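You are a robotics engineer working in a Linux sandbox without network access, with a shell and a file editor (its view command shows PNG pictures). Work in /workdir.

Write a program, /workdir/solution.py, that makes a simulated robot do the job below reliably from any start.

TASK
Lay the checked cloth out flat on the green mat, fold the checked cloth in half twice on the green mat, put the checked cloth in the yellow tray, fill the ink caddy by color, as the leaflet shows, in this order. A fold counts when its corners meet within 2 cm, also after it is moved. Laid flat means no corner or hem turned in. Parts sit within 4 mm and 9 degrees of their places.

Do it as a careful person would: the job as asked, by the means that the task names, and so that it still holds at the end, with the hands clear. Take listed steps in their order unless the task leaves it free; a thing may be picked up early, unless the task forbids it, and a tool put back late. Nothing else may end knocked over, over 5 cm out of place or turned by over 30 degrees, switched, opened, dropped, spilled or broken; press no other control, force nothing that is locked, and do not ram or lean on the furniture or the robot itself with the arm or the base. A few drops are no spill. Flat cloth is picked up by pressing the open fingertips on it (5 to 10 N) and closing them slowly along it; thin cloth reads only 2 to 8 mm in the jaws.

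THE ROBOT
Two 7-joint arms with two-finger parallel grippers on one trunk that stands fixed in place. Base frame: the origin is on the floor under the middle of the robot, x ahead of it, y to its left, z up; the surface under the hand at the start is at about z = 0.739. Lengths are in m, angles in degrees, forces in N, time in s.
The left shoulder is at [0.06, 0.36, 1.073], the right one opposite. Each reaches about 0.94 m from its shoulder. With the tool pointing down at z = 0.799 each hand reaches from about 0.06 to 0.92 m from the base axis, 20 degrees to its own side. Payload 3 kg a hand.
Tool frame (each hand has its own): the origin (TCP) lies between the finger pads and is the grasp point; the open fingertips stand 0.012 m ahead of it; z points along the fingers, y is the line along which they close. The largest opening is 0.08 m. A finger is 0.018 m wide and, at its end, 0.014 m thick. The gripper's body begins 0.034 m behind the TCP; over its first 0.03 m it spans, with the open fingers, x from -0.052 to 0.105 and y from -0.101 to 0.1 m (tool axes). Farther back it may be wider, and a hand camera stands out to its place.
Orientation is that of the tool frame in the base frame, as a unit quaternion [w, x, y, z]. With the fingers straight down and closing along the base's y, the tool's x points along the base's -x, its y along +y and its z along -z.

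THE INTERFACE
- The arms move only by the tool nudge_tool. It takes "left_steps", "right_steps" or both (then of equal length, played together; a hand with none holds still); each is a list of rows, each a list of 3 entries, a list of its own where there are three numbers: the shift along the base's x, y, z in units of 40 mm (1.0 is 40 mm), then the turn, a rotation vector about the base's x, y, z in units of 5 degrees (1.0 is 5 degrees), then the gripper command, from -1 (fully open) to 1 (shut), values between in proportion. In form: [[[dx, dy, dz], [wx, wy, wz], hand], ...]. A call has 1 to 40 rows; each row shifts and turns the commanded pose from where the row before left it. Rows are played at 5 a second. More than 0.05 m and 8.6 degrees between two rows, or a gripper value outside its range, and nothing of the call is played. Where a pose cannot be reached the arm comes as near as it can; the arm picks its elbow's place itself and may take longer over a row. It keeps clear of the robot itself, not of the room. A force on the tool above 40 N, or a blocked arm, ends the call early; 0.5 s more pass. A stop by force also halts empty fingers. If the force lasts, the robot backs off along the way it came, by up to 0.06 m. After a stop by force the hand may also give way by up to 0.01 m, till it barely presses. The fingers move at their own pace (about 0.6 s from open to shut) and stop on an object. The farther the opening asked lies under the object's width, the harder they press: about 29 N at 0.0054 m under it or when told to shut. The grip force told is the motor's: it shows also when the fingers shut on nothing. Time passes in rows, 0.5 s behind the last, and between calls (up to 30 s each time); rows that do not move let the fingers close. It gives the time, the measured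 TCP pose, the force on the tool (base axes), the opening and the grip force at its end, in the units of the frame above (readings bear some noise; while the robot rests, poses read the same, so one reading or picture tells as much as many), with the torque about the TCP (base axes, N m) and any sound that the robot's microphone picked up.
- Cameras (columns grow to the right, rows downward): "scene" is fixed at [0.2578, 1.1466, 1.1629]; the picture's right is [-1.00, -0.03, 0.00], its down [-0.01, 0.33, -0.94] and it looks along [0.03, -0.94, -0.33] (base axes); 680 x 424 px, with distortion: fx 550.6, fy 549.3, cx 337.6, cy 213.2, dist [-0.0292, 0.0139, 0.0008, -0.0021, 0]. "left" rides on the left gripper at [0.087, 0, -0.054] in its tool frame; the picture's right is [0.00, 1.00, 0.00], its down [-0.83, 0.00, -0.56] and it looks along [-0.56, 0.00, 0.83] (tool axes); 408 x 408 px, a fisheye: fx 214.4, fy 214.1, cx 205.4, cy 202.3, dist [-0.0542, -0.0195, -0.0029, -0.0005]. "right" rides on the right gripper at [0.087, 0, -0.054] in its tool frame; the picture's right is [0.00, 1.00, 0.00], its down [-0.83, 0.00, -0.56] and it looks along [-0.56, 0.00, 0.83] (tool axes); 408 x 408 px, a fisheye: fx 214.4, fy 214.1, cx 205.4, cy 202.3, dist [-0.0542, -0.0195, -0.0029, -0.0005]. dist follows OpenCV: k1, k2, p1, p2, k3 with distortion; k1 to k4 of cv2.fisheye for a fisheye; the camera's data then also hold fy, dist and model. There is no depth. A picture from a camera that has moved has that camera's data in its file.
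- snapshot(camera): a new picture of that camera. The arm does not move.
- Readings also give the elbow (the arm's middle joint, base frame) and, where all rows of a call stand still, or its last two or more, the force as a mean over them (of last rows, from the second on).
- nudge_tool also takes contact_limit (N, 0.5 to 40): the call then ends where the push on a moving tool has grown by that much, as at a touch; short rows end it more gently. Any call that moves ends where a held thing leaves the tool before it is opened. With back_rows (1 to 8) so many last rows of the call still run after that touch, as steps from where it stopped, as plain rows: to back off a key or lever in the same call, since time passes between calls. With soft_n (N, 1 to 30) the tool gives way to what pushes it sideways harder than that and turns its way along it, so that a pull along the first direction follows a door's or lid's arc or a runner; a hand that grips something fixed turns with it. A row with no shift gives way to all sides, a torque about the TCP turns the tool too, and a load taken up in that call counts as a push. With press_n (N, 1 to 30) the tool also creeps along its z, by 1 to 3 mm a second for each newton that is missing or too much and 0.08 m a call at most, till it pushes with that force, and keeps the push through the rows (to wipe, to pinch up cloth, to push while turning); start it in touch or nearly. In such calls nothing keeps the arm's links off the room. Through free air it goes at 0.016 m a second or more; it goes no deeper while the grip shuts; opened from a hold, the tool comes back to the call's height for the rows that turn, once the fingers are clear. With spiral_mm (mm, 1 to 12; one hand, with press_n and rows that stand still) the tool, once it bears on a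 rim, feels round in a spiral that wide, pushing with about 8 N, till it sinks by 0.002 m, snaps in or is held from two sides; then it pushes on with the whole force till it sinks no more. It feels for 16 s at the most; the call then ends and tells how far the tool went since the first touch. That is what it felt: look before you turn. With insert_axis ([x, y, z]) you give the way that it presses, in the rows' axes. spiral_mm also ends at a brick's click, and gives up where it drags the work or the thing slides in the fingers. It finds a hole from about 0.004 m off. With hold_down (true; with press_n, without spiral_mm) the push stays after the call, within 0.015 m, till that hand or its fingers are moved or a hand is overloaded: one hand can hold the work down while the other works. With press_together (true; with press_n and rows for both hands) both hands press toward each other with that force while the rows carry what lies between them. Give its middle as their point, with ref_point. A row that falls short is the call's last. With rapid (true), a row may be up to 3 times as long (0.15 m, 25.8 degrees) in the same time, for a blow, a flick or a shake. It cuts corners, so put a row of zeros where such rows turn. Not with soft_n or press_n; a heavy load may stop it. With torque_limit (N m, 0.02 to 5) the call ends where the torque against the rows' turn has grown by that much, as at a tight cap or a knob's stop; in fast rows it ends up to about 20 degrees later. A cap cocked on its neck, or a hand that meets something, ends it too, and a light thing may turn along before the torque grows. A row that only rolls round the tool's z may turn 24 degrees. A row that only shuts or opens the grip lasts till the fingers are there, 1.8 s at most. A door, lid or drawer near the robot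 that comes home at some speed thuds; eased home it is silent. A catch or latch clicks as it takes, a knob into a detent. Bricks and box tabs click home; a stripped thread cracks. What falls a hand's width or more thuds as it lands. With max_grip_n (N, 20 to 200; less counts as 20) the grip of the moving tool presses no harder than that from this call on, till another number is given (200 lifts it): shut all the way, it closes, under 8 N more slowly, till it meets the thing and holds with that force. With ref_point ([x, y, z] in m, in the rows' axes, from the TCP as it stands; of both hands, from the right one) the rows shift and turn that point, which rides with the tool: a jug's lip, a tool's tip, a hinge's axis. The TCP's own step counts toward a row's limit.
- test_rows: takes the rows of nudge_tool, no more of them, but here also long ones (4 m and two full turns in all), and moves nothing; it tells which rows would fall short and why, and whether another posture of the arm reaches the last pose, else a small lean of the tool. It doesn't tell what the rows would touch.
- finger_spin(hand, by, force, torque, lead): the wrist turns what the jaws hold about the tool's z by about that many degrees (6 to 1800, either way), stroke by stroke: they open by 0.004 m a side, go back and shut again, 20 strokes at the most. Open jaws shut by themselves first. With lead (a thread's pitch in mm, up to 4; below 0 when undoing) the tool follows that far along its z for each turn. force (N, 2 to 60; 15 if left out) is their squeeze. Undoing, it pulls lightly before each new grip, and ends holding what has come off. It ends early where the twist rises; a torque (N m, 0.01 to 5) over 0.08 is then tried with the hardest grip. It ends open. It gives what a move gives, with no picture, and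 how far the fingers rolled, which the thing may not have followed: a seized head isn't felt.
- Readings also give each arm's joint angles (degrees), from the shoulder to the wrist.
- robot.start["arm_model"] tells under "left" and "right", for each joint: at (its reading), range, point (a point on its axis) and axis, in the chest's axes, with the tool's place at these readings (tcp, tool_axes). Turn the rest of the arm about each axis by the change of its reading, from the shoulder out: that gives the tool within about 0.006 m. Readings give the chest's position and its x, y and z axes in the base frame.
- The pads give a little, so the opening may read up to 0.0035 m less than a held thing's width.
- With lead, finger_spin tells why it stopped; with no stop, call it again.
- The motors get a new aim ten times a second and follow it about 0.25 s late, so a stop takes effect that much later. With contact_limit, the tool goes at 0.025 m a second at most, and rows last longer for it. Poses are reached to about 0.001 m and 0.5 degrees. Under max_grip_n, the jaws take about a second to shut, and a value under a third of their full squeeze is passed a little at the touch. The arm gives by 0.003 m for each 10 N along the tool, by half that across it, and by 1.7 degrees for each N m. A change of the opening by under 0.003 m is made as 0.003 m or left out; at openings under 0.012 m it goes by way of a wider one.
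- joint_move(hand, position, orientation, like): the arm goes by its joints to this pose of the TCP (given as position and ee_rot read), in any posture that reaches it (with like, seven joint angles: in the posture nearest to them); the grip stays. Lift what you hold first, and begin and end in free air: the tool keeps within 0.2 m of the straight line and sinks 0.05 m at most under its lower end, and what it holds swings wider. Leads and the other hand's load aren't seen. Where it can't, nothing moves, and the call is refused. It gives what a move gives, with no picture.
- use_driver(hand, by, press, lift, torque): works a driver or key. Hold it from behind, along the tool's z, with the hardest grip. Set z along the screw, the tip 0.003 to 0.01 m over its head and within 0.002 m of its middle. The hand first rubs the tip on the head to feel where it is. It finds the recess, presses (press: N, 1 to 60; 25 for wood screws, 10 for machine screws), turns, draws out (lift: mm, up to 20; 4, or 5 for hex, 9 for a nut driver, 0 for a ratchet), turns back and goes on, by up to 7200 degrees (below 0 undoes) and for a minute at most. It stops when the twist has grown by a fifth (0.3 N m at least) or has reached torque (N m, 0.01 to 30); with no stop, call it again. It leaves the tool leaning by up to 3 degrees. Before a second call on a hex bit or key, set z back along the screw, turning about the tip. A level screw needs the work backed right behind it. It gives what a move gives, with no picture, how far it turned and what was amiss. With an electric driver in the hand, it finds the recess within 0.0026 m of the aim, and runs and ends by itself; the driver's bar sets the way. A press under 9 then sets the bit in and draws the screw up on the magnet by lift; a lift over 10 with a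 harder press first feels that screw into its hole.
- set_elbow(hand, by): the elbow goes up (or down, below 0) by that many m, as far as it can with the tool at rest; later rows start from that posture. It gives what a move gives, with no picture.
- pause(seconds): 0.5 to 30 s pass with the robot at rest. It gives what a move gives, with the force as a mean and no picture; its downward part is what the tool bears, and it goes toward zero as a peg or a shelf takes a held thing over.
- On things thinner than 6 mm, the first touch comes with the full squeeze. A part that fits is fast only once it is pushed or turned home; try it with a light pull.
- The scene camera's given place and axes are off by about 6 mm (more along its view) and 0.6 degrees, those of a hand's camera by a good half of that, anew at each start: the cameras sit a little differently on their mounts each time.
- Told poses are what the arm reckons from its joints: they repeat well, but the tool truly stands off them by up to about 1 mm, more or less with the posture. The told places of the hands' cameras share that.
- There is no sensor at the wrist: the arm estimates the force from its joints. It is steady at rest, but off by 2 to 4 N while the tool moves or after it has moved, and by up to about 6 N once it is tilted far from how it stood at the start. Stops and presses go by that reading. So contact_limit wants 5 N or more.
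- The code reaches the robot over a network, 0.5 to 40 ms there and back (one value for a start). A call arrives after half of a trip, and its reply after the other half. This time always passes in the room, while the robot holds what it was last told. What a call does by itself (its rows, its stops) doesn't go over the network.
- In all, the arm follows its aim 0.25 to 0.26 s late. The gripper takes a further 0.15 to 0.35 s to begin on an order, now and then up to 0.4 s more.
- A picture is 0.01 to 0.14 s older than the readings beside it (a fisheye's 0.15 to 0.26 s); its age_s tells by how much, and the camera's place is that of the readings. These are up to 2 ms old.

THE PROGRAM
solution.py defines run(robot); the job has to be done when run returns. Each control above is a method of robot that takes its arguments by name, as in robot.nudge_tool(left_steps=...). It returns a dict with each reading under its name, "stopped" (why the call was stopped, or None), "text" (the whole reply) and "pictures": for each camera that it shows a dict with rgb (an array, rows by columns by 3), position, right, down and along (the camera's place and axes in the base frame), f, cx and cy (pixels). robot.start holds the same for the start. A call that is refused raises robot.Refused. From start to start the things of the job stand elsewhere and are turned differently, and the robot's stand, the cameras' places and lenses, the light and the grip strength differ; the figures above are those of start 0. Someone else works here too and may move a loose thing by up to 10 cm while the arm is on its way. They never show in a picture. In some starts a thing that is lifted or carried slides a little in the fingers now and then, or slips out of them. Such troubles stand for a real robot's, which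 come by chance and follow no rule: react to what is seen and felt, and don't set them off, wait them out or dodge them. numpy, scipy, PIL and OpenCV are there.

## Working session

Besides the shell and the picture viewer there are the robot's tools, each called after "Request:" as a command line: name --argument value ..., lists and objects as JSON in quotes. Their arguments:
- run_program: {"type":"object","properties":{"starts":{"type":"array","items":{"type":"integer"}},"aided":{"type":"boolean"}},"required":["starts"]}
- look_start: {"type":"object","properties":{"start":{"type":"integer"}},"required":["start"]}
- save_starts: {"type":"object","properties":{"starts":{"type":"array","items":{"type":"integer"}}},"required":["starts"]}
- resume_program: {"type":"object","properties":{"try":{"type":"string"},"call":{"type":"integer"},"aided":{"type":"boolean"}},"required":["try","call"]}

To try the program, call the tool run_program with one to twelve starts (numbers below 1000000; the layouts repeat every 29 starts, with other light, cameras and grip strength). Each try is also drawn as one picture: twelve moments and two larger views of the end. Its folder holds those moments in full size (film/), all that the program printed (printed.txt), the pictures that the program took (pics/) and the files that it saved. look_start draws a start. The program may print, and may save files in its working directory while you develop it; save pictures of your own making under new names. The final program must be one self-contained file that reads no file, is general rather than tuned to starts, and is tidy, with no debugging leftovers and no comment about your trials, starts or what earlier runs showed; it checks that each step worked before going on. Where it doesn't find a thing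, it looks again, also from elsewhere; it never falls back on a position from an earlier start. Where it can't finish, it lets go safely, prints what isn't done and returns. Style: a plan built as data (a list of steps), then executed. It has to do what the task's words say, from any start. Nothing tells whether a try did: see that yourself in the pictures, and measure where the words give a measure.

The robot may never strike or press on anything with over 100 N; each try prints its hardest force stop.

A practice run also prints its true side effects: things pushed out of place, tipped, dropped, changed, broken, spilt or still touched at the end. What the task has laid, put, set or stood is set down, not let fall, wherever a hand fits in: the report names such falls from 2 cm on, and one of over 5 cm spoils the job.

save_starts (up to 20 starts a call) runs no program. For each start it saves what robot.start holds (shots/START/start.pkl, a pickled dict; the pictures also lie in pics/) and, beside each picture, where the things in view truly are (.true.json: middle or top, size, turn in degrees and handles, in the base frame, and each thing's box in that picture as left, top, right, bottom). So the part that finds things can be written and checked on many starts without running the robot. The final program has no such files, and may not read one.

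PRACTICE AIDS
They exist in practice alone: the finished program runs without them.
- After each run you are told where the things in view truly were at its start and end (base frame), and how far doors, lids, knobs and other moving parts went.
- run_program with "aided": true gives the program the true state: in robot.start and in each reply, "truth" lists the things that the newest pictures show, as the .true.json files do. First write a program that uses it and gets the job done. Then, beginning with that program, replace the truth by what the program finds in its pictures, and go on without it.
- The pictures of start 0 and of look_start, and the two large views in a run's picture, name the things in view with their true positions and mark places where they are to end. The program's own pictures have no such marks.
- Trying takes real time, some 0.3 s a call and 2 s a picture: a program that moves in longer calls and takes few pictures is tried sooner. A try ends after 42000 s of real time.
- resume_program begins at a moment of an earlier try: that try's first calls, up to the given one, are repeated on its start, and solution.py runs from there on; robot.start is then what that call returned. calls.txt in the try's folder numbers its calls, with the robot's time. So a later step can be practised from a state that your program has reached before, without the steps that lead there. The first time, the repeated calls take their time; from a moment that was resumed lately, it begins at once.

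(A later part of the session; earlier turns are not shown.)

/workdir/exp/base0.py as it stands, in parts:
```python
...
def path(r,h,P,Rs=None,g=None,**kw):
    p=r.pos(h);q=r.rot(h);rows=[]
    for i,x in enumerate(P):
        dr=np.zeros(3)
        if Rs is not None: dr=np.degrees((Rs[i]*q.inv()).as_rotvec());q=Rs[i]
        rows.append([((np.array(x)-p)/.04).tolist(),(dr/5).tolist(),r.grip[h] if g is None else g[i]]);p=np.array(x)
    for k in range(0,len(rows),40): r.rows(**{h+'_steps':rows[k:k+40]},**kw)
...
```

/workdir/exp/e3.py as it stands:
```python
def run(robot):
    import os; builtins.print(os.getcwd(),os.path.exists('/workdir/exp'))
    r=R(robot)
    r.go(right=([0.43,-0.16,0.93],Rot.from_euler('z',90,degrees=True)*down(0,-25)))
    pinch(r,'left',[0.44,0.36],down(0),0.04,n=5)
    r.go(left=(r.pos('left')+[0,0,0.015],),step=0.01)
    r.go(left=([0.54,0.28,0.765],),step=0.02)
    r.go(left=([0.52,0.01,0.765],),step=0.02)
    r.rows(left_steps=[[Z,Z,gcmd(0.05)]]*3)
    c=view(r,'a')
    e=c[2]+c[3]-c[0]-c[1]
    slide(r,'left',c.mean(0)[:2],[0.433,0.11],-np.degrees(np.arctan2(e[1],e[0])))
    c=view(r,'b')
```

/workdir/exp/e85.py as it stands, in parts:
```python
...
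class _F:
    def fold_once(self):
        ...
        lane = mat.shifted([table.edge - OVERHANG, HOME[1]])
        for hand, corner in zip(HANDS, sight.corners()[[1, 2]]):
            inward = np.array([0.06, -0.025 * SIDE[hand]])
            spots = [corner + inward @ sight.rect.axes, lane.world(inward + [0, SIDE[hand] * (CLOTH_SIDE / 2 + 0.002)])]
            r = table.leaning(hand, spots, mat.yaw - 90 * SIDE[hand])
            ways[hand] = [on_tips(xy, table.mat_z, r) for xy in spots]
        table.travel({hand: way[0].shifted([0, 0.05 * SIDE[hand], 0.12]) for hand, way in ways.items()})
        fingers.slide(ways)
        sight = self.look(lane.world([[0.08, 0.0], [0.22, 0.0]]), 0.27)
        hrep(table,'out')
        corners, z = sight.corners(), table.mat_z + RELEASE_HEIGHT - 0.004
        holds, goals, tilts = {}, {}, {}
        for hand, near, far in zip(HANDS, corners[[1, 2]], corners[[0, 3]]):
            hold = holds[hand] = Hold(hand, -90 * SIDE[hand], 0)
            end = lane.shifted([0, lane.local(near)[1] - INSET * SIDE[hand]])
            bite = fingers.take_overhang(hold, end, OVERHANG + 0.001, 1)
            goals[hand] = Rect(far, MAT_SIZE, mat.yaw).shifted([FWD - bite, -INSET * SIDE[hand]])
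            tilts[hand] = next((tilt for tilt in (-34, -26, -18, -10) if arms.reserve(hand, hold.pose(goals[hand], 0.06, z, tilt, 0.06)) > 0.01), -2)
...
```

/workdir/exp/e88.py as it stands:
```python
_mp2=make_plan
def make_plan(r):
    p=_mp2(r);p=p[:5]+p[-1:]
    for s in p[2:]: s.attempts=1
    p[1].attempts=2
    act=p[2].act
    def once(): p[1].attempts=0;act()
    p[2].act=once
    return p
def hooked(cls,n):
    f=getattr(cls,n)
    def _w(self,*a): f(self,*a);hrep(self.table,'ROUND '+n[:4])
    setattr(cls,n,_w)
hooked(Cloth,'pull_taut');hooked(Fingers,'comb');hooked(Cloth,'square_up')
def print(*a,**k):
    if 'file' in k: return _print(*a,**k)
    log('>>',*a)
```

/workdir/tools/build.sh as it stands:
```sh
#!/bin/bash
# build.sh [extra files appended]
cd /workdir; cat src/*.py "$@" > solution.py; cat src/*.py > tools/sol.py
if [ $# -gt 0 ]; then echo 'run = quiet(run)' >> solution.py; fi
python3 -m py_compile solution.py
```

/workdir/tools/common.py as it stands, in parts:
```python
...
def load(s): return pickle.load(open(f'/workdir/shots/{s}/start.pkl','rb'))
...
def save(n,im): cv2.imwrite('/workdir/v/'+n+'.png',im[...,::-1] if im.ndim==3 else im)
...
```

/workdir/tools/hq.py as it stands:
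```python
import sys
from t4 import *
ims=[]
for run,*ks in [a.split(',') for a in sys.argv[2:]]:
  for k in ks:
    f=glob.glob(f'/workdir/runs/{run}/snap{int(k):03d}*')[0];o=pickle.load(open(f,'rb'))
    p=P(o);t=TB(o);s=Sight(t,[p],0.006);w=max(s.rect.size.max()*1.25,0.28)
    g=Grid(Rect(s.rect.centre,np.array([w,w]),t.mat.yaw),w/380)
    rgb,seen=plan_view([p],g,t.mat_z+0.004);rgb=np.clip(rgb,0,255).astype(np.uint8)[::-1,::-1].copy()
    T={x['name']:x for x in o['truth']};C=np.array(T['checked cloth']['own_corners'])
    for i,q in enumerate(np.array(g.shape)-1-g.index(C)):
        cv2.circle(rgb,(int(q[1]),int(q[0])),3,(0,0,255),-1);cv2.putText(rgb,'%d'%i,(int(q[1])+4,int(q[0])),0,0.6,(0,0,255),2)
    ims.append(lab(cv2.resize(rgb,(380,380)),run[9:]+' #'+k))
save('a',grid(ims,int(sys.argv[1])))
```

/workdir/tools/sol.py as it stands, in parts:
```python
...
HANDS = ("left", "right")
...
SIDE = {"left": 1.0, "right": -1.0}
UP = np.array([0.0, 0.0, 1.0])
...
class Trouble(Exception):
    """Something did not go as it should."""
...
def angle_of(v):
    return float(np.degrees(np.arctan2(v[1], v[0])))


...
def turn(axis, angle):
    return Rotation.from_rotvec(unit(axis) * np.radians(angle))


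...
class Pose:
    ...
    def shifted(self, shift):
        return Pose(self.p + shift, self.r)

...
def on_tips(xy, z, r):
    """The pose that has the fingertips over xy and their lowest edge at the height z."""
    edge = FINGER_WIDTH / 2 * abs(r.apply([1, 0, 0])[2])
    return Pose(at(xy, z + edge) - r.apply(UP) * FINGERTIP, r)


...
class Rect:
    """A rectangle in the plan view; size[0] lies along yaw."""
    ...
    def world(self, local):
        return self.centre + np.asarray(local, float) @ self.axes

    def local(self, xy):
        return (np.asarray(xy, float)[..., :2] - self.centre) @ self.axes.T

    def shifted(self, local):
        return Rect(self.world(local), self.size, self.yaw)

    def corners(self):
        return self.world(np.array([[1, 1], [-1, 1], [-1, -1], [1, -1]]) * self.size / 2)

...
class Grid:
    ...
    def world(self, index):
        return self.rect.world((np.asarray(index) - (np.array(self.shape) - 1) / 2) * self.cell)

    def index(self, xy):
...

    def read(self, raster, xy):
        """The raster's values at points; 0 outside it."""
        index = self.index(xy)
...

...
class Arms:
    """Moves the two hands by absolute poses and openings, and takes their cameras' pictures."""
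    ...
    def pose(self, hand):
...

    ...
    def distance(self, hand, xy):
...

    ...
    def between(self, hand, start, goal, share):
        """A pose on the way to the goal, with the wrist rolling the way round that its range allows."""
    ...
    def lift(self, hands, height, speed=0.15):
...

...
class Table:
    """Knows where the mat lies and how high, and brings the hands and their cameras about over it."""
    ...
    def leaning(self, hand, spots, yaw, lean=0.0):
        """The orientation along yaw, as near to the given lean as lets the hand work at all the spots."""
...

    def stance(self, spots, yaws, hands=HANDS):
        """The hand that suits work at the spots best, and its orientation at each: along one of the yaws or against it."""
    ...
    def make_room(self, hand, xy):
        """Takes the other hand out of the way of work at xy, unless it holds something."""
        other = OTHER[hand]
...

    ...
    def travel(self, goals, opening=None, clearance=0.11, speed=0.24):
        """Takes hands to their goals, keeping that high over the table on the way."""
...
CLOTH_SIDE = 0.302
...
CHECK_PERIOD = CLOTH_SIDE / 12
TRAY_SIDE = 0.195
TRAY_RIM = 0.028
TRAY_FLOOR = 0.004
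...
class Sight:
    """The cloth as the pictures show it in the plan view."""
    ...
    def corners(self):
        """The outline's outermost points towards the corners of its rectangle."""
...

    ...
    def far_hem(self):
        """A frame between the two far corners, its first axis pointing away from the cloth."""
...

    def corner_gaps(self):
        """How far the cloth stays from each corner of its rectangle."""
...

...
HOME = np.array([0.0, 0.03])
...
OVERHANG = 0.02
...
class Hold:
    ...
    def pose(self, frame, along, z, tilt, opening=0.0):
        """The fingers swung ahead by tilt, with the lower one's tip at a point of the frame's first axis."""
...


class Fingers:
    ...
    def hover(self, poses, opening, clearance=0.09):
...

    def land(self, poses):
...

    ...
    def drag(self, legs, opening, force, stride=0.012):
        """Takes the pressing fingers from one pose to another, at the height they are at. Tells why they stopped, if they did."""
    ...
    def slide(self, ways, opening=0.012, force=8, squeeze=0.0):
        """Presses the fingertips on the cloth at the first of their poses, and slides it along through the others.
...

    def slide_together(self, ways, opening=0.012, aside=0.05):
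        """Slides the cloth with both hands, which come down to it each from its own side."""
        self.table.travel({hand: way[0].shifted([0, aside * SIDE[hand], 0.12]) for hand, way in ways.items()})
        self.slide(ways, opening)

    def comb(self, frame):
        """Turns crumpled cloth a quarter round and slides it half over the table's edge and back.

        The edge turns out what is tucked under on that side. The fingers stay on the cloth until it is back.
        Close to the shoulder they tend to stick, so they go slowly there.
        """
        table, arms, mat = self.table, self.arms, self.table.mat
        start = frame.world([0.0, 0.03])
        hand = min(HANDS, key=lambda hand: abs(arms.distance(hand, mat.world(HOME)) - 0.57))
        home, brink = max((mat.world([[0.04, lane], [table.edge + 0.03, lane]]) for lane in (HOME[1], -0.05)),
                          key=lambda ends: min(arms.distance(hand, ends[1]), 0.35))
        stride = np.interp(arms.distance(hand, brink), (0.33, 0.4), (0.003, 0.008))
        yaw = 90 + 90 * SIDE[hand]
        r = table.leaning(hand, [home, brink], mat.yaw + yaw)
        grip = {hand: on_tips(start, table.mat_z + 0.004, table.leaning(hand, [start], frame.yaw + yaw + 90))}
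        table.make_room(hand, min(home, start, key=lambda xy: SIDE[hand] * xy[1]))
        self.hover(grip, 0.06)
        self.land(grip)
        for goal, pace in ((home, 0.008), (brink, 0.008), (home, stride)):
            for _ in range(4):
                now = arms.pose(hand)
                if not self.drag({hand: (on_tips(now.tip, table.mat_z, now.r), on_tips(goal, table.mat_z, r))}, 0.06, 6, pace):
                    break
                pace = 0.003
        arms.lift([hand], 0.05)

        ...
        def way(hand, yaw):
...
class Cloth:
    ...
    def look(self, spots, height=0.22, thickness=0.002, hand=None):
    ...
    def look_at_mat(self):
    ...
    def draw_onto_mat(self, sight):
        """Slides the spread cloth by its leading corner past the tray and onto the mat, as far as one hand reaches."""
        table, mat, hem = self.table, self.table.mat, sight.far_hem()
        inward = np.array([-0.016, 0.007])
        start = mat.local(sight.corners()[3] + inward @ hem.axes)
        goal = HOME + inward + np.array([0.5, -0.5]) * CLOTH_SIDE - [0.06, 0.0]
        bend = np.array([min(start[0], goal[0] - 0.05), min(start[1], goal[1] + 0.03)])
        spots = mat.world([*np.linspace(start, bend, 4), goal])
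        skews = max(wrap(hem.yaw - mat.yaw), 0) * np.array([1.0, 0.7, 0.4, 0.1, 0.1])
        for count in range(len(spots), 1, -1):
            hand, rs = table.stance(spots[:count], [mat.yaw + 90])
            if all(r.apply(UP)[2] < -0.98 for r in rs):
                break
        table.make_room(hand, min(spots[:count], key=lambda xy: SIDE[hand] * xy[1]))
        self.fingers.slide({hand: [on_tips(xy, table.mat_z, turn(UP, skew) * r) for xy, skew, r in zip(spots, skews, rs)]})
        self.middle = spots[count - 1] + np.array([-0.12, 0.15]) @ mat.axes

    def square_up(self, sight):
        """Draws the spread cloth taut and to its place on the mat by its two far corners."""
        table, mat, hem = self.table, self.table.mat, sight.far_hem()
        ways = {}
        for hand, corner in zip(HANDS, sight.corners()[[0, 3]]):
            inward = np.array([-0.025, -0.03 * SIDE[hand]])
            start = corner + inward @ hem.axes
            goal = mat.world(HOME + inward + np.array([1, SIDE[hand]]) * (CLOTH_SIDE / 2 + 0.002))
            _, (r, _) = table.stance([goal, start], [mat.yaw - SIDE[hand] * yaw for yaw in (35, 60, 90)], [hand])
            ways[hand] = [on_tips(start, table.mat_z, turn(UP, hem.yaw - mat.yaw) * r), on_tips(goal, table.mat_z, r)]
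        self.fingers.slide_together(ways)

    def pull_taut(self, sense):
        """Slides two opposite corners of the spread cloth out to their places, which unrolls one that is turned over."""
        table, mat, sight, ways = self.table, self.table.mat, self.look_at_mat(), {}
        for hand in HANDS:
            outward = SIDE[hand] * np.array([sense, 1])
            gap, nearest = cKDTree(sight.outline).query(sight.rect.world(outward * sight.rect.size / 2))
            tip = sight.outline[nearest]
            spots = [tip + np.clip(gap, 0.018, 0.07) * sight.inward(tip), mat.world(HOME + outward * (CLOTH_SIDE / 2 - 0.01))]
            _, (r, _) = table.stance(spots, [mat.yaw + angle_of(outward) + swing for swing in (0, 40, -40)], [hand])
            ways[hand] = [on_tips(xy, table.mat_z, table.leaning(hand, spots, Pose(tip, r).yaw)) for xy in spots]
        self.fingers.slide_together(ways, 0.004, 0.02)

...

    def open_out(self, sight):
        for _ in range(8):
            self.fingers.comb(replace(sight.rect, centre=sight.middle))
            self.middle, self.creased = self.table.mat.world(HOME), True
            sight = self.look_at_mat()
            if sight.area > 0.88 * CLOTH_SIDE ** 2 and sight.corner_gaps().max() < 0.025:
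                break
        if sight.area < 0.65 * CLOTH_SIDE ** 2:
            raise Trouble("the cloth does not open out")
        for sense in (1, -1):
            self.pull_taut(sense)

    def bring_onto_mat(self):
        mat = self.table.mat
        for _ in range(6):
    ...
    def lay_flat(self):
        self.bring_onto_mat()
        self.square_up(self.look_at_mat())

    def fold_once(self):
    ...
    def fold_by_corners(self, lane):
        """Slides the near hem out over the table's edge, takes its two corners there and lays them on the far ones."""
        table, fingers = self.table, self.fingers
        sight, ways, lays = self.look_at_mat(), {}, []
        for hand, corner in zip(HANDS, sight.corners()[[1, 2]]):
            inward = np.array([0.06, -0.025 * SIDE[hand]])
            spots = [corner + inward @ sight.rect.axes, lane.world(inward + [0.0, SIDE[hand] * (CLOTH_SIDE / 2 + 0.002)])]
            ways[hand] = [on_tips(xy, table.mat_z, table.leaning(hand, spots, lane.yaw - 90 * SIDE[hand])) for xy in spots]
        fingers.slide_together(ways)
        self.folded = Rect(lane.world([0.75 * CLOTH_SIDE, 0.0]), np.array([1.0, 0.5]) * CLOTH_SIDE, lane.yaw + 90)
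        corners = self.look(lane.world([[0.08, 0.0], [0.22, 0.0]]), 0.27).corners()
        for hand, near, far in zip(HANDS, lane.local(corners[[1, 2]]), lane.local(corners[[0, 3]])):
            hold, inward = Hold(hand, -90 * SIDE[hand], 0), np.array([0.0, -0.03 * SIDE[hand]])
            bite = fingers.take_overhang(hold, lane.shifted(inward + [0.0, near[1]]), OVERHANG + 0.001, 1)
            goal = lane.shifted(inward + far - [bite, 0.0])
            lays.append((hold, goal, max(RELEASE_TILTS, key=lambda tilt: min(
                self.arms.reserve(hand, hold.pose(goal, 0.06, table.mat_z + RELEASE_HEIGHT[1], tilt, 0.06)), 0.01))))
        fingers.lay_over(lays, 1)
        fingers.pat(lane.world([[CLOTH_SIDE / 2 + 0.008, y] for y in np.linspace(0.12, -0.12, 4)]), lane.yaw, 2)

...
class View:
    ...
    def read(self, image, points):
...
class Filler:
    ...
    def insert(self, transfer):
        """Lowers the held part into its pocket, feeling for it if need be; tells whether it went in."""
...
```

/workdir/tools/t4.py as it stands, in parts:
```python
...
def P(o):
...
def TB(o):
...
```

View /workdir/v/a.png

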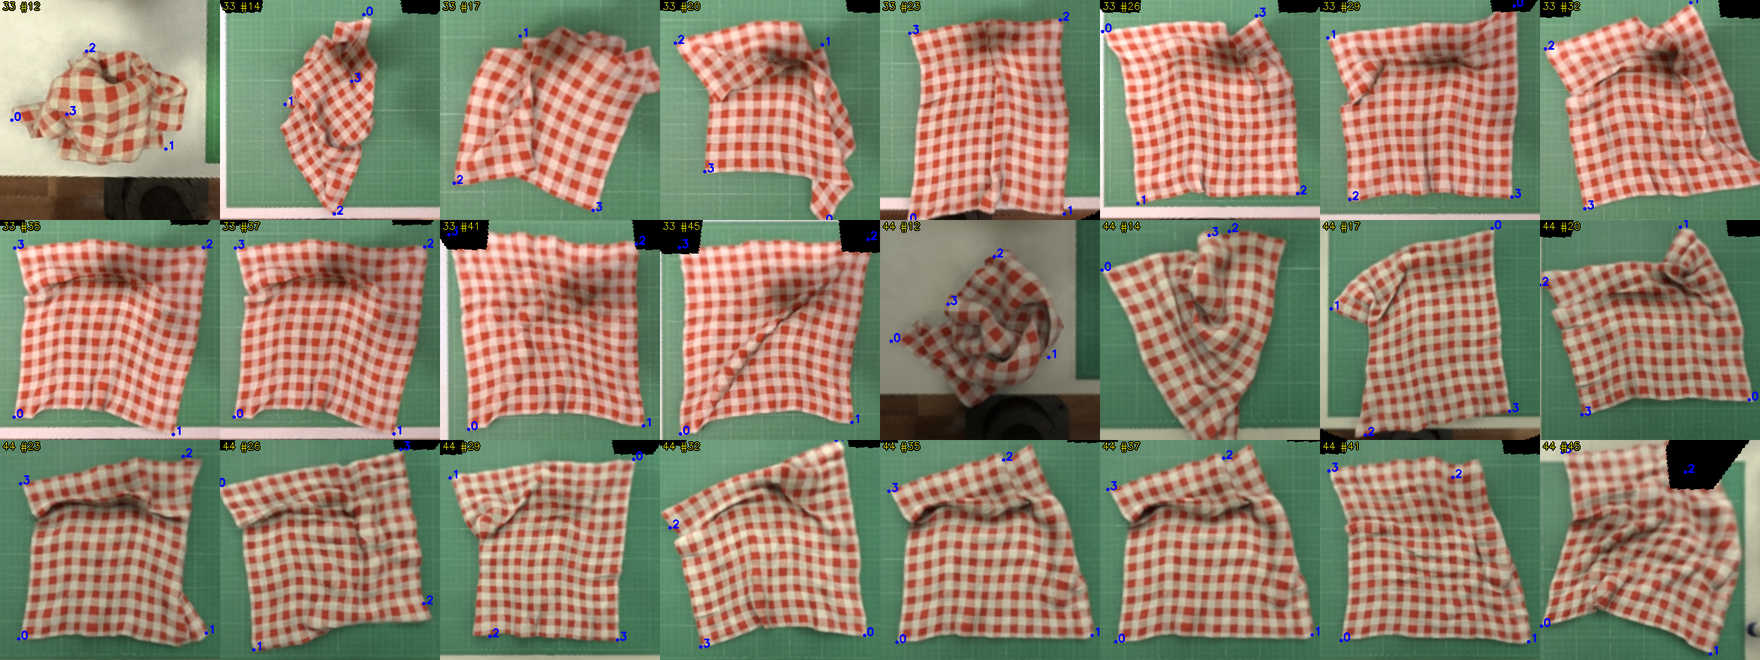

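```bash
cd /workdir; cat exp/e87.py | head -40; cd tools; python3 hq.py 6 169_start15,37,40,47,48,52,57 169_start44,90,93,100,101,107,112 169_start33,52,55,62,63 169_start62,47,53; python3 -c "
from PIL import Image
i=Image.open('/workdir/v/a.png');k=1680/i.width;i.resize((1680,int(i.height*k)),Image.LANCZOS).save('/workdir/v/a.png')"
```

```text
def comb(self):
    table, mat, sight = self.table, self.table.mat, self.find()
    home, brink = mat.world([HOME + [0.03, 0], [table.edge + 0.025, HOME[1]]])
    hand = min(HANDS, key=lambda h: abs(np.linalg.norm(home - self.arms.shoulder[h][:2]) - 0.55))
    r = table.leaning(hand, [home, brink], mat.yaw)
    table.make_room(hand, min(home, sight.middle, key=lambda xy: SIDE[hand] * xy[1]))
    spot = sight.middle - sight.rect.axes[1] * SIDE[hand] * 0.03
    self.fingers.slide({hand: [on_tips(spot, table.mat_z + 0.004, table.leaning(hand, [spot], sight.rect.yaw - 90 * SIDE[hand])),
                               *[on_tips(xy, table.mat_z + 0.004, r) for xy in (home, brink, home)]]}, 0.06, 6)
    self.middle = home - 0.04 * mat.axes[0]
    hrep(table,'ROUND comb')
Cloth.comb=comb
def run(robot):
    a=Arms(robot);t=Table(a);t.survey();c=Cloth(t);c.creased=True
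    for k in range(7): c.comb()
    c.look_at_mat()Traceback (most recent call last):
  File "/workdir/tools/hq.py", line 7, in <module>
    p=P(o);t=TB(o);s=Sight(t,[p],0.006);w=max(s.rect.size.max()*1.25,0.28)
  File "/workdir/tools/t4.py", line 4, in P
    p=Picture(pic(o),Pose(o['tool'][0],Rotation.from_quat(o['tool'][1])),o['opening'],o['mount']);return p
                          ~^^^^^^^^
KeyError: 'tool'
```

View /workdir/v/a.png

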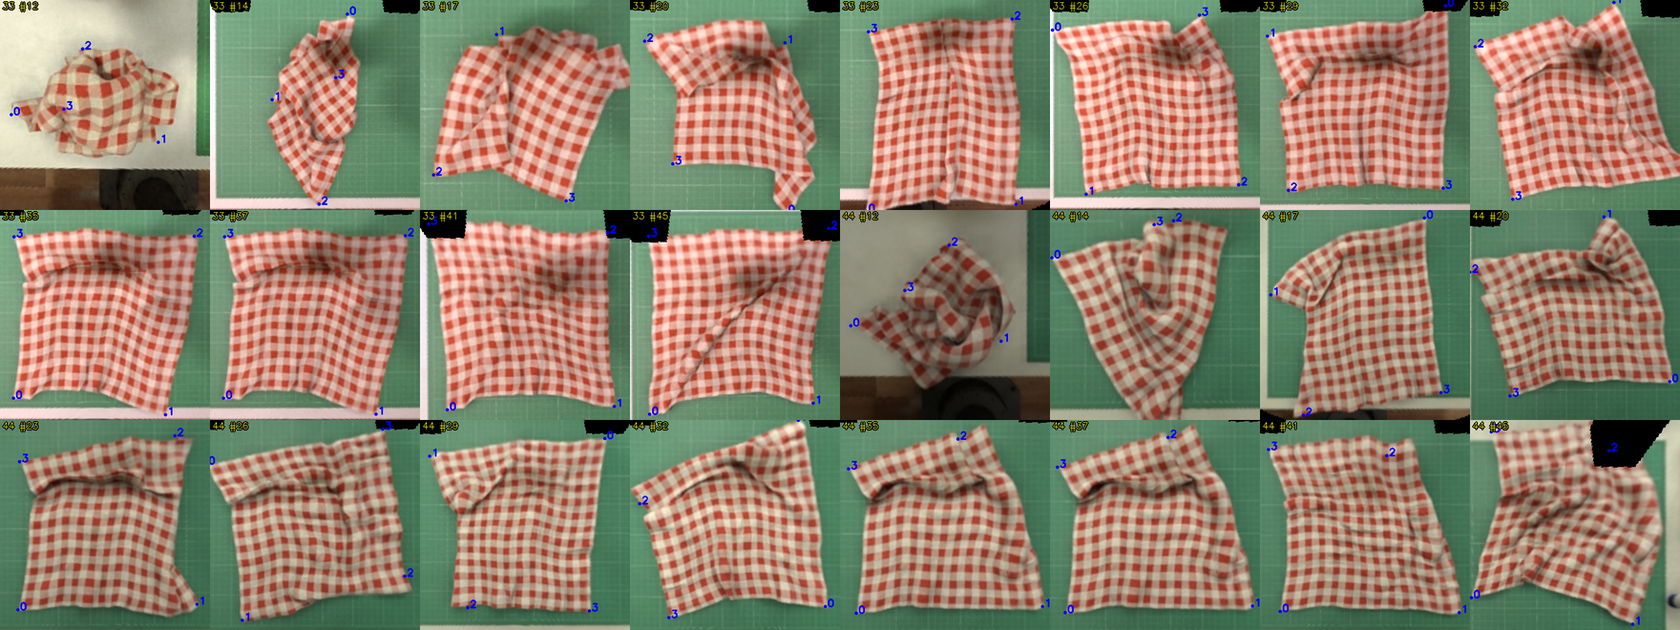

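```bash
cd /workdir/tools && python3 - <<'EOF'
s=open('hq.py').read()
s=s.replace("ims=[]\n","import os\nif os.path.exists('/workdir/v/a.png'): os.remove('/workdir/v/a.png')\nims=[]\n",1)
s=s.replace("    p=P(o);t=TB(o);s=Sight(t,[p],0.006);","    try: p=P(o);t=TB(o);s=Sight(t,[p],0.006)\n    except Exception: continue\n    ")
s+="from PIL import Image\ni=Image.open('/workdir/v/a.png');W=int(os.environ.get('W',1560));k=min(W/i.width,1);i.resize((int(i.width*k),int(i.height*k)),Image.LANCZOS).save('/workdir/v/a.png')\n"
open('hq.py','w').write(s)
EOF
python3 hq.py 5 169_start15,37,40,47,52,57 169_start44,90,93,100,101,112 169_start33,52,55,62,63 169_start62,53 && echo ok
```

```text
ok
```

View /workdir/v/a.png

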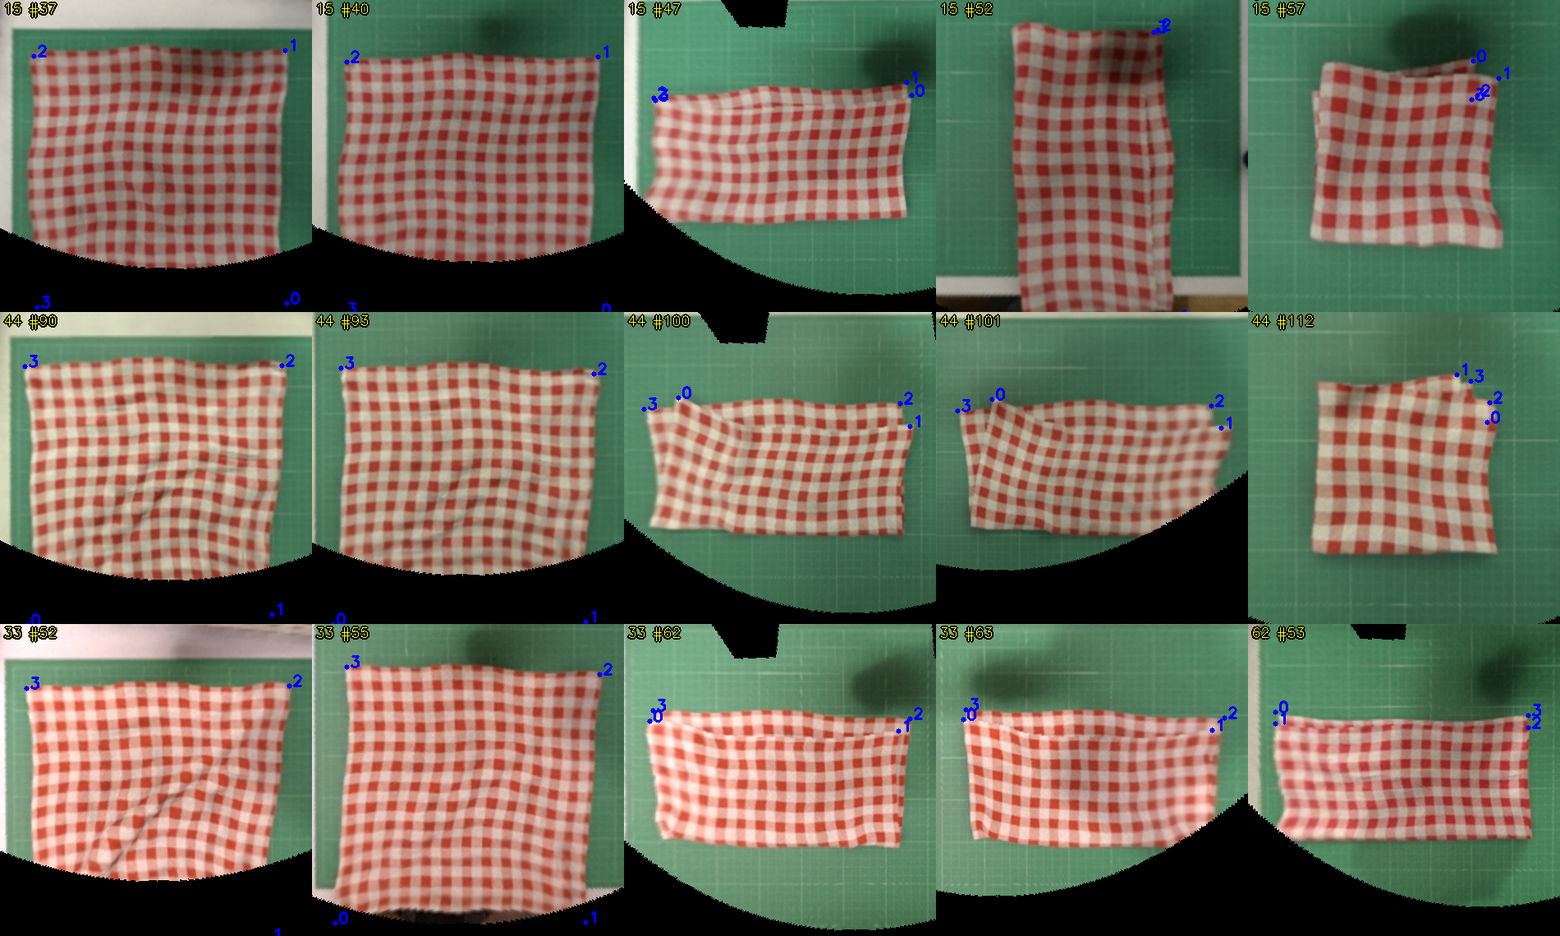

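```bash
cd /workdir && cat > /tmp/e3.py <<'EOF'
import sys
sys.path.insert(0,'tools'); from ed import *
fn('66','pull_taut','')
fn('50','inward','')
fn('50','far_hem','''
    def hem_corners(self, end):
        """The left and the right corner at the FAR or the NEAR end."""
        return self.corners()[[0, 3] if end == FAR else [1, 2]]

    def hem(self, end):
        """A frame between the two corners at that end, its first axis pointing away from the robot."""
        left, right = self.hem_corners(end)
        return Rect((left + right) / 2, self.rect.size, angle_of(left - right) - 90)
''')
sub('50','TRAY_SIDE = 0.195\n','FAR, NEAR = 1, -1\nTRAY_SIDE = 0.195\n')
sub('66','self.table.mat, sight.far_hem()\n        inward','self.table.mat, sight.hem(FAR)\n        inward')
fn('66','square_up','''
    def square_up(self, end=FAR, reach=CLOTH_SIDE / 2 + 0.002, depth=0.025):
        """Draws the spread cloth taut by the two corners at one end, until that hem lies so far from the mat's middle."""
        table, mat, sight, ways = self.table, self.table.mat, self.look_at_mat(), {}
        hem = sight.hem(end)
        for hand, corner in zip(HANDS, sight.hem_corners(end)):
            inward = np.array([-depth * end, -0.03 * SIDE[hand]])
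            start = corner + inward @ hem.axes
            goal = mat.world(HOME + inward + [reach * end, SIDE[hand] * (CLOTH_SIDE / 2 + 0.002)])
            yaws = (35, 60, 90) if end == FAR else (90,)
            _, (r, _) = table.stance([goal, start], [mat.yaw - SIDE[hand] * yaw for yaw in yaws], [hand])
            ways[hand] = [on_tips(start, table.mat_z, turn(UP, hem.yaw - mat.yaw) * r), on_tips(goal, table.mat_z, r)]
        table.travel({hand: way[0].shifted([0, 0.05 * SIDE[hand], 0.12]) for hand, way in ways.items()})
        self.fingers.slide(ways)
''')
fn('60','slide_together','')
fn('66','open_out','''
    def open_out(self, sight):
        """Combs one side of the crumpled cloth after the other over the table's edge, and draws out the pleats between."""
        self.middle, self.creased = self.table.mat.world(HOME), True
        for _ in range(8):
            self.fingers.comb(replace(sight.rect, centre=sight.middle))
            sight = self.look_at_mat()
            if sight.area > 0.68 * CLOTH_SIDE ** 2 and np.ptp(sight.hem_corners(FAR)[:, 1]) > 0.22:
                self.square_up()
                sight = self.look_at_mat()
            if sight.area > 0.88 * CLOTH_SIDE ** 2 and sight.corner_gaps().max() < 0.025:
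                return self.square_up(NEAR, CLOTH_SIDE / 2 + 0.02)
        raise Trouble("the cloth does not open out")
''')
sub('66','        self.square_up(self.look_at_mat())\n','        self.square_up()\n')
s=open('src/66_steps.py').read()
a=s.index('        table, fingers = self.table, self.fingers\n        sight, ways, lays');b=s.index('        self.folded = Rect(lane.world([0.75')
s=s[:a]+'''        table, fingers, lays = self.table, self.fingers, []
        self.square_up(NEAR, OVERHANG - table.edge, 0.06)
'''+s[b:]
open('src/66_steps.py','w').write(s)
sub('66','''        corners = self.look(lane.world([[0.08, 0.0], [0.22, 0.0]]), 0.27).corners()
        for hand, near, far in zip(HANDS, lane.local(corners[[1, 2]]), lane.local(corners[[0, 3]])):''','''        sight = self.look(lane.world([[0.08, 0.0], [0.22, 0.0]]), 0.27)
        for hand, near, far in zip(HANDS, *(lane.local(sight.hem_corners(end)) for end in (NEAR, FAR))):''')
sub('66','inward + far - [bite, 0.0]','inward + far + [0.008 - bite, 0.0]')
fn('60','comb','''
    def comb(self, frame):
        """Turns crumpled cloth a quarter round and slides it half over the table's edge and back.

        The edge turns out what is tucked under on that side. The fingers stay on the cloth until it is back.
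        """
        table, arms, mat, lead = self.table, self.arms, self.table.mat, 0.2 * frame.size[1]
        start = frame.world([0.0, lead])
        home, brink = mat.world([HOME + [lead, 0.0], [table.edge + lead, HOME[1]]])
        hand = min(HANDS, key=lambda hand: abs(arms.distance(hand, home) - 0.6))
        if arms.distance(hand, brink) < 0.35:
            raise Trouble("neither arm has room to open out the cloth at the table's edge")
        yaw = 90 + 90 * SIDE[hand]
        r = table.leaning(hand, [home, brink], mat.yaw + yaw)
        grip = {hand: on_tips(start, table.mat_z + 0.004, table.leaning(hand, [start], frame.yaw + yaw + 90))}
        table.make_room(hand, min(home, start, key=lambda xy: SIDE[hand] * xy[1]))
        self.hover(grip, 0.06)
        self.land(grip)
        for goal in (home, brink, home):
            for stride in (0.008, 0.003, 0.003, 0.003):
                now = arms.pose(hand)
                if not self.drag({hand: (on_tips(now.tip, table.mat_z, now.r), on_tips(goal, table.mat_z, r))}, 0.06, 6, stride):
                    break
        arms.lift([hand], 0.05)
''')
EOF
python3 /tmp/e3.py; sed -i "s/hooked(Cloth,'pull_taut');//" exp/e88.py; tools/build.sh exp/dev.py exp/devh.py exp/devc.py exp/e47.py exp/e88.py; grep -n "far_hem\|inward(" src/*.py
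cd tools; cat > rf3.py <<'EOF'
import glob,pickle
from sol import *
class R: start={'chest position':[0,0,1.073]}
a=Arms(R);t=Table(a)
for k in (4,15):
    c,s,y,z,_=pickle.load(open('/workdir/exp/cal_%d.pkl'%k,'rb'));t.mat=m=Rect(c,s,y);t.mat_z=z
    for h in HANDS:
        sp=m.world([[-0.165,0.03+0.12*SIDE[h]],[-0.09,0.03+0.12*SIDE[h]]]);_,(r,_)=t.stance(sp,[m.yaw-90*SIDE[h]],[h]);print(k,h,Pose(np.zeros(3),r).yaw-m.yaw,r.apply(UP))
EOF
python3 rf3.py
```

```text
4 left -90.0 [ 1.49017479e-17 -1.21554662e-16 -1.00000000e+00]
4 right 90.0 [-1.49017479e-17  1.21554662e-16 -1.00000000e+00]
15 left -90.00000000000001 [ 7.58503476e-18 -1.22229559e-16 -1.00000000e+00]
15 right 90.0 [-7.58503476e-18  1.22229559e-16 -1.00000000e+00]
```

Request:
run_program --starts '[15,33,44,91,102,120]' --aided true

```text
start 15: the program ran to its end; ended at 423 s after 260 calls; force stops 0; side effects: none; picture: runs/170_start15/film.png
truly, at the start (base frame, m): checked cloth middle [0.547, 0.201, 0.765], its own corners [[0.527, 0.331, 0.75], [0.519, 0.13, 0.749], [0.642, 0.208, 0.747], [0.578, 0.262, 0.747]], 26% lying open; green mat top [0.688, -0.1, 0.749], turned -86.0 degrees; yellow tray top [0.824, 0.239, 0.751], turned -95.0 degrees; pink ink cube middle [0.557, -0.442, 0.757], turned 174.0 degrees; pink dauber middle [0.677, -0.5, 0.773], turned -111.0 degrees; pink ink refill middle [0.663, -0.362, 0.777], turned -86.0 degrees; yellow ink cube middle [0.575, -0.513, 0.757], turned -66.0 degrees; yellow dauber middle [0.609, -0.378, 0.773], turned -64.0 degrees; yellow ink refill middle [0.675, -0.407, 0.777], turned -60.0 degrees; blue ink cube middle [0.546, -0.364, 0.757], turned -92.0 degrees; blue dauber middle [0.627, -0.434, 0.773],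 turned -62.0 degrees; blue ink refill middle [0.638, -0.322, 0.777], turned -125.0 degrees; yellow tray middle [0.824, 0.239, 0.761], turned -95.0 degrees
truly, at the end (base frame, m): checked cloth middle [0.827, 0.245, 0.759], its own corners [[0.754, 0.187, 0.751], [0.754, 0.193, 0.753], [0.751, 0.182, 0.759], [0.752, 0.189, 0.76]], 26% lying open; green mat top [0.688, -0.1, 0.749], turned -86.0 degrees; yellow tray top [0.824, 0.239, 0.751], turned -95.0 degrees; pink ink cube middle [0.557, -0.442, 0.757], turned 174.0 degrees; pink dauber middle [0.677, -0.5, 0.773], turned -111.0 degrees; pink ink refill middle [0.663, -0.362, 0.777], turned -86.0 degrees; yellow ink cube middle [0.575, -0.513, 0.757], turned -66.0 degrees; yellow dauber middle [0.609, -0.378, 0.773], turned -64.0 degrees; yellow ink refill middle [0.675, -0.407, 0.777], turned -60.0 degrees; blue ink cube middle [0.546, -0.364, 0.757], turned -92.0 degrees; blue dauber middle [0.627, -0.434, 0.773], turned -62.0 degrees; blue ink refill middle [0.638, -0.322, 0.777], turned -125.0 degrees; folded blue baby t-shirt middle [0.645, 0.493, 0.775]; folded blue baby t-shirt middle [0.64, 0.486, 0.756]

start 33: the program ran to its end; ended at 545 s after 312 calls; force stops 0; side effects: none; picture: runs/170_start33/film.png
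truly, at the start (base frame, m): checked cloth middle [0.459, 0.283, 0.761], its own corners [[0.43, 0.4, 0.743], [0.415, 0.201, 0.745], [0.528, 0.315, 0.743], [0.445, 0.331, 0.752]], 25% lying open; green mat top [0.61, -0.038, 0.744], turned -83.0 degrees; yellow tray top [0.729, 0.317, 0.746], turned -102.0 degrees; pink ink cube middle [0.5, -0.355, 0.753], turned -6.0 degrees; pink dauber middle [0.592, -0.385, 0.768], turned -74.0 degrees; pink ink refill middle [0.61, -0.32, 0.772], turned -174.0 degrees; yellow ink cube middle [0.474, -0.425, 0.753], turned 15.0 degrees; yellow dauber middle [0.569, -0.329, 0.768], turned -80.0 degrees; yellow ink refill middle [0.499, -0.478, 0.772], turned 162.0 degrees; blue ink cube middle [0.558, -0.269, 0.753], turned 104.0 degrees; blue dauber middle [0.641, -0.384, 0.768], turned 95.0 degrees; blue ink refill middle [0.518, -0.402, 0.772], turned 6.0 degrees; oak ink caddy middle [0.744, -0.349, 0.753], turned -83.0 degrees; yellow tray middle [0.729, 0.317, 0.756], turned -102.0 degrees; ink caddy leaflet middle [0.929, -0.032, 0.875], turned -89.0 degrees
truly, at the end (base frame, m): checked cloth middle [0.732, 0.318, 0.754], its own corners [[0.646, 0.258, 0.748], [0.658, 0.251, 0.751], [0.656, 0.274, 0.75], [0.649, 0.286, 0.75]], 24% lying open; green mat top [0.61, -0.038, 0.744], turned -83.0 degrees; yellow tray top [0.729, 0.317, 0.746], turned -102.0 degrees; pink ink cube middle [0.5, -0.355, 0.753], turned -6.0 degrees; pink dauber middle [0.592, -0.385, 0.768], turned -74.0 degrees; pink ink refill middle [0.61, -0.32, 0.772], turned -174.0 degrees; yellow ink cube middle [0.474, -0.425, 0.753], turned 15.0 degrees; yellow dauber middle [0.569, -0.329, 0.768], turned -80.0 degrees; yellow ink refill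 middle [0.499, -0.478, 0.772], turned 162.0 degrees; blue ink cube middle [0.558, -0.269, 0.753], turned 104.0 degrees; blue dauber middle [0.641, -0.384, 0.768], turned 95.0 degrees; blue ink refill middle [0.518, -0.402, 0.772], turned 6.0 degrees; folded blue baby t-shirt middle [0.537, 0.552, 0.771]; folded blue baby t-shirt middle [0.532, 0.546, 0.752]; yellow tray middle [0.729, 0.317, 0.756], turned -102.0 degrees

start 44: the program ran to its end; ended at 483 s after 295 calls; force stops 0; side effects: none; picture: runs/170_start44/film.png
truly, at the start (base frame, m): checked cloth middle [0.547, 0.201, 0.765], its own corners [[0.527, 0.331, 0.75], [0.519, 0.13, 0.749], [0.642, 0.207, 0.747], [0.578, 0.262, 0.747]], 26% lying open; green mat top [0.688, -0.1, 0.749], turned -86.0 degrees; yellow tray top [0.824, 0.239, 0.751], turned -95.0 degrees; pink ink cube middle [0.557, -0.442, 0.757], turned 174.0 degrees; pink dauber middle [0.677, -0.501, 0.773], turned -111.0 degrees; pink ink refill middle [0.663, -0.362, 0.777], turned -86.0 degrees; yellow ink cube middle [0.575, -0.513, 0.757], turned -66.0 degrees; yellow dauber middle [0.609, -0.378, 0.773], turned -64.0 degrees; yellow ink refill middle [0.675, -0.407, 0.777], turned -60.0 degrees; blue ink cube middle [0.546, -0.364, 0.757], turned -92.0 degrees; blue dauber middle [0.627, -0.434, 0.773], turned -62.0 degrees; blue ink refill middle [0.638, -0.322, 0.777], turned -125.0 degrees; yellow tray middle [0.824, 0.239, 0.761], turned -95.0 degrees; folded blue baby t-shirt middle [0.645, 0.493, 0.775]; folded blue baby t-shirt middle [0.64, 0.486, 0.756]; oak ink caddy middle [0.806, -0.418, 0.758], turned -86.0 degrees
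truly, at the end (base frame, m): checked cloth middle [0.823, 0.238, 0.757], its own corners [[0.734, 0.184, 0.751], [0.754, 0.184, 0.751], [0.76, 0.19, 0.753], [0.756, 0.167, 0.751]], 24% lying open; green mat top [0.688, -0.1, 0.749], turned -86.0 degrees; yellow tray top [0.824, 0.239, 0.751], turned -95.0 degrees; pink ink cube middle [0.557, -0.442, 0.757], turned 174.0 degrees; pink dauber middle [0.677, -0.501, 0.773], turned -111.0 degrees; pink ink refill middle [0.663, -0.362, 0.777], turned -86.0 degrees; yellow ink cube middle [0.575, -0.513, 0.757], turned -66.0 degrees; yellow dauber middle [0.609, -0.378, 0.773], turned -64.0 degrees; yellow ink refill middle [0.675, -0.407, 0.777], turned -60.0 degrees; blue ink cube middle [0.546, -0.364, 0.757], turned -92.0 degrees; blue dauber middle [0.627, -0.434, 0.773], turned -62.0 degrees; blue ink refill middle [0.638, -0.322, 0.777], turned -125.0 degrees; folded blue baby t-shirt middle [0.645, 0.493, 0.775]; folded blue baby t-shirt middle [0.64, 0.486, 0.756]

start 91: the program ran to its end; ended at 496 s after 288 calls; force stops 0; side effects: none; picture: runs/170_start91/film.png
truly, at the start (base frame, m): checked cloth middle [0.459, 0.283, 0.761], its own corners [[0.43, 0.4, 0.743], [0.415, 0.201, 0.745], [0.528, 0.315, 0.743], [0.445, 0.331, 0.752]], 25% lying open; green mat top [0.61, -0.038, 0.744], turned -83.0 degrees; yellow tray top [0.729, 0.317, 0.746], turned -102.0 degrees; pink ink cube middle [0.5, -0.355, 0.753], turned -6.0 degrees; pink dauber middle [0.592, -0.385, 0.768], turned -74.0 degrees; pink ink refill middle [0.61, -0.32, 0.772], turned -174.0 degrees; yellow ink cube middle [0.474, -0.425, 0.753], turned 15.0 degrees; yellow dauber middle [0.569,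 -0.329, 0.768], turned -80.0 degrees; yellow ink refill middle [0.499, -0.478, 0.772], turned 162.0 degrees; blue ink cube middle [0.558, -0.269, 0.753], turned 104.0 degrees; blue dauber middle [0.641, -0.384, 0.768], turned 95.0 degrees; blue ink refill middle [0.518, -0.402, 0.772], turned 6.0 degrees; oak ink caddy middle [0.744, -0.349, 0.753], turned -83.0 degrees; yellow tray middle [0.729, 0.317, 0.756], turned -102.0 degrees
truly, at the end (base frame, m): checked cloth middle [0.731, 0.321, 0.754], its own corners [[0.647, 0.253, 0.747], [0.648, 0.271, 0.756], [0.648, 0.276, 0.756], [0.655, 0.27, 0.747]], 27% lying open; green mat top [0.61, -0.038, 0.744], turned -83.0 degrees; yellow tray top [0.729, 0.317, 0.746], turned -102.0 degrees; pink ink cube middle [0.5, -0.355, 0.753], turned -6.0 degrees; pink dauber middle [0.592, -0.385, 0.768], turned -74.0 degrees; pink ink refill middle [0.61, -0.32, 0.772], turned -174.0 degrees; yellow ink cube middle [0.474, -0.425, 0.753], turned 15.0 degrees; yellow dauber middle [0.569, -0.329, 0.768], turned -80.0 degrees; yellow ink refill middle [0.499, -0.478, 0.772], turned 162.0 degrees; blue ink cube middle [0.558, -0.269, 0.753], turned 104.0 degrees; blue dauber middle [0.641, -0.384, 0.768], turned 95.0 degrees; blue ink refill middle [0.518, -0.402, 0.772], turned 6.0 degrees; folded blue baby t-shirt middle [0.537, 0.552, 0.771]; folded blue baby t-shirt middle [0.532, 0.546, 0.752]; yellow tray middle [0.729, 0.317, 0.756], turned -102.0 degrees

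start 102: the program ran to its end; ended at 431 s after 260 calls; force stops 0; side effects: none; picture: runs/170_start102/film.png
truly, at the start (base frame, m): checked cloth middle [0.547, 0.201, 0.765], its own corners [[0.527, 0.331, 0.75], [0.519, 0.13, 0.749], [0.642, 0.208, 0.747], [0.578, 0.262, 0.747]], 26% lying open; green mat top [0.688, -0.1, 0.749], turned -86.0 degrees; yellow tray top [0.824, 0.239, 0.751], turned -95.0 degrees; pink ink cube middle [0.557, -0.442, 0.757], turned 174.0 degrees; pink dauber middle [0.677, -0.5, 0.773], turned -111.0 degrees; pink ink refill middle [0.663, -0.362, 0.777], turned -86.0 degrees; yellow ink cube middle [0.575, -0.513, 0.757], turned -66.0 degrees; yellow dauber middle [0.609, -0.378, 0.773], turned -64.0 degrees; yellow ink refill middle [0.675, -0.407, 0.777], turned -60.0 degrees; blue ink cube middle [0.546, -0.364, 0.757], turned -92.0 degrees; blue dauber middle [0.627, -0.434, 0.773], turned -62.0 degrees; blue ink refill middle [0.638, -0.322, 0.777], turned -125.0 degrees; yellow tray middle [0.824, 0.239, 0.761], turned -95.0 degrees; folded blue baby t-shirt middle [0.645, 0.493, 0.775]; folded blue baby t-shirt middle [0.64, 0.486, 0.756]
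truly, at the end (base frame, m): checked cloth middle [0.827, 0.235, 0.759], its own corners [[0.737, 0.177, 0.751], [0.769, 0.168, 0.751], [0.755, 0.193, 0.751], [0.756, 0.163, 0.756]], 26% lying open; green mat top [0.688, -0.1, 0.749], turned -86.0 degrees; yellow tray top [0.824, 0.239, 0.751], turned -95.0 degrees; pink ink cube middle [0.557, -0.442, 0.757], turned 174.0 degrees; pink dauber middle [0.677, -0.5, 0.773], turned -111.0 degrees; pink ink refill middle [0.663, -0.362, 0.777], turned -86.0 degrees; yellow ink cube middle [0.575, -0.513, 0.757], turned -66.0 degrees; yellow dauber middle [0.609, -0.378, 0.773], turned -64.0 degrees; yellow ink refill middle [0.675, -0.407, 0.777], turned -60.0 degrees; blue ink cube middle [0.546, -0.364, 0.757], turned -92.0 degrees; blue dauber middle [0.627, -0.434, 0.773], turned -62.0 degrees; blue ink refill middle [0.638, -0.322, 0.777], turned -125.0 degrees; folded blue baby t-shirt middle [0.645, 0.493, 0.775]; folded blue baby t-shirt middle [0.64, 0.486, 0.756]

start 120: the program ran to its end; ended at 487 s after 285 calls; force stops 0; side effects: none; picture: runs/170_start120/film.png
truly, at the start (base frame, m): checked cloth middle [0.459, 0.283, 0.761], its own corners [[0.43, 0.4, 0.743], [0.415, 0.201, 0.745], [0.528, 0.315, 0.743], [0.445, 0.331, 0.752]], 25% lying open; green mat top [0.61, -0.038, 0.744], turned -83.0 degrees; yellow tray top [0.729, 0.317, 0.746], turned -102.0 degrees; pink ink cube middle [0.5, -0.355, 0.753], turned -6.0 degrees; pink dauber middle [0.592, -0.385, 0.768], turned -74.0 degrees; pink ink refill middle [0.61, -0.32, 0.772], turned -174.0 degrees; yellow ink cube middle [0.474, -0.425, 0.753], turned 15.0 degrees; yellow dauber middle [0.569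, -0.329, 0.768], turned -80.0 degrees; yellow ink refill middle [0.499, -0.478, 0.772], turned 162.0 degrees; blue ink cube middle [0.558, -0.269, 0.753], turned 104.0 degrees; blue dauber middle [0.641, -0.384, 0.768], turned 95.0 degrees; blue ink refill middle [0.518, -0.402, 0.772], turned 6.0 degrees; yellow tray middle [0.729, 0.317, 0.756], turned -102.0 degrees; oak ink caddy middle [0.744, -0.349, 0.753], turned -83.0 degrees
truly, at the end (base frame, m): checked cloth middle [0.732, 0.319, 0.755], its own corners [[0.647, 0.265, 0.747], [0.654, 0.264, 0.751], [0.648, 0.269, 0.751], [0.665, 0.269, 0.747]], 26% lying open; green mat top [0.61, -0.038, 0.744], turned -83.0 degrees; yellow tray top [0.729, 0.317, 0.746], turned -102.0 degrees; pink ink cube middle [0.5, -0.355, 0.753], turned -6.0 degrees; pink dauber middle [0.592, -0.385, 0.768], turned -74.0 degrees; pink ink refill middle [0.61, -0.32, 0.772], turned -174.0 degrees; yellow ink cube middle [0.474, -0.425, 0.753], turned 15.0 degrees; yellow dauber middle [0.569, -0.329, 0.768], turned -80.0 degrees; yellow ink refill middle [0.499, -0.478, 0.772], turned 162.0 degrees; blue ink cube middle [0.558, -0.269, 0.753], turned 104.0 degrees; blue dauber middle [0.641, -0.384, 0.768], turned 95.0 degrees; blue ink refill middle [0.518, -0.402, 0.772], turned 6.0 degrees; folded blue baby t-shirt middle [0.537, 0.552, 0.771]; folded blue baby t-shirt middle [0.532, 0.546, 0.752]; yellow tray middle [0.729, 0.317, 0.756], turned -102.0 degrees
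```

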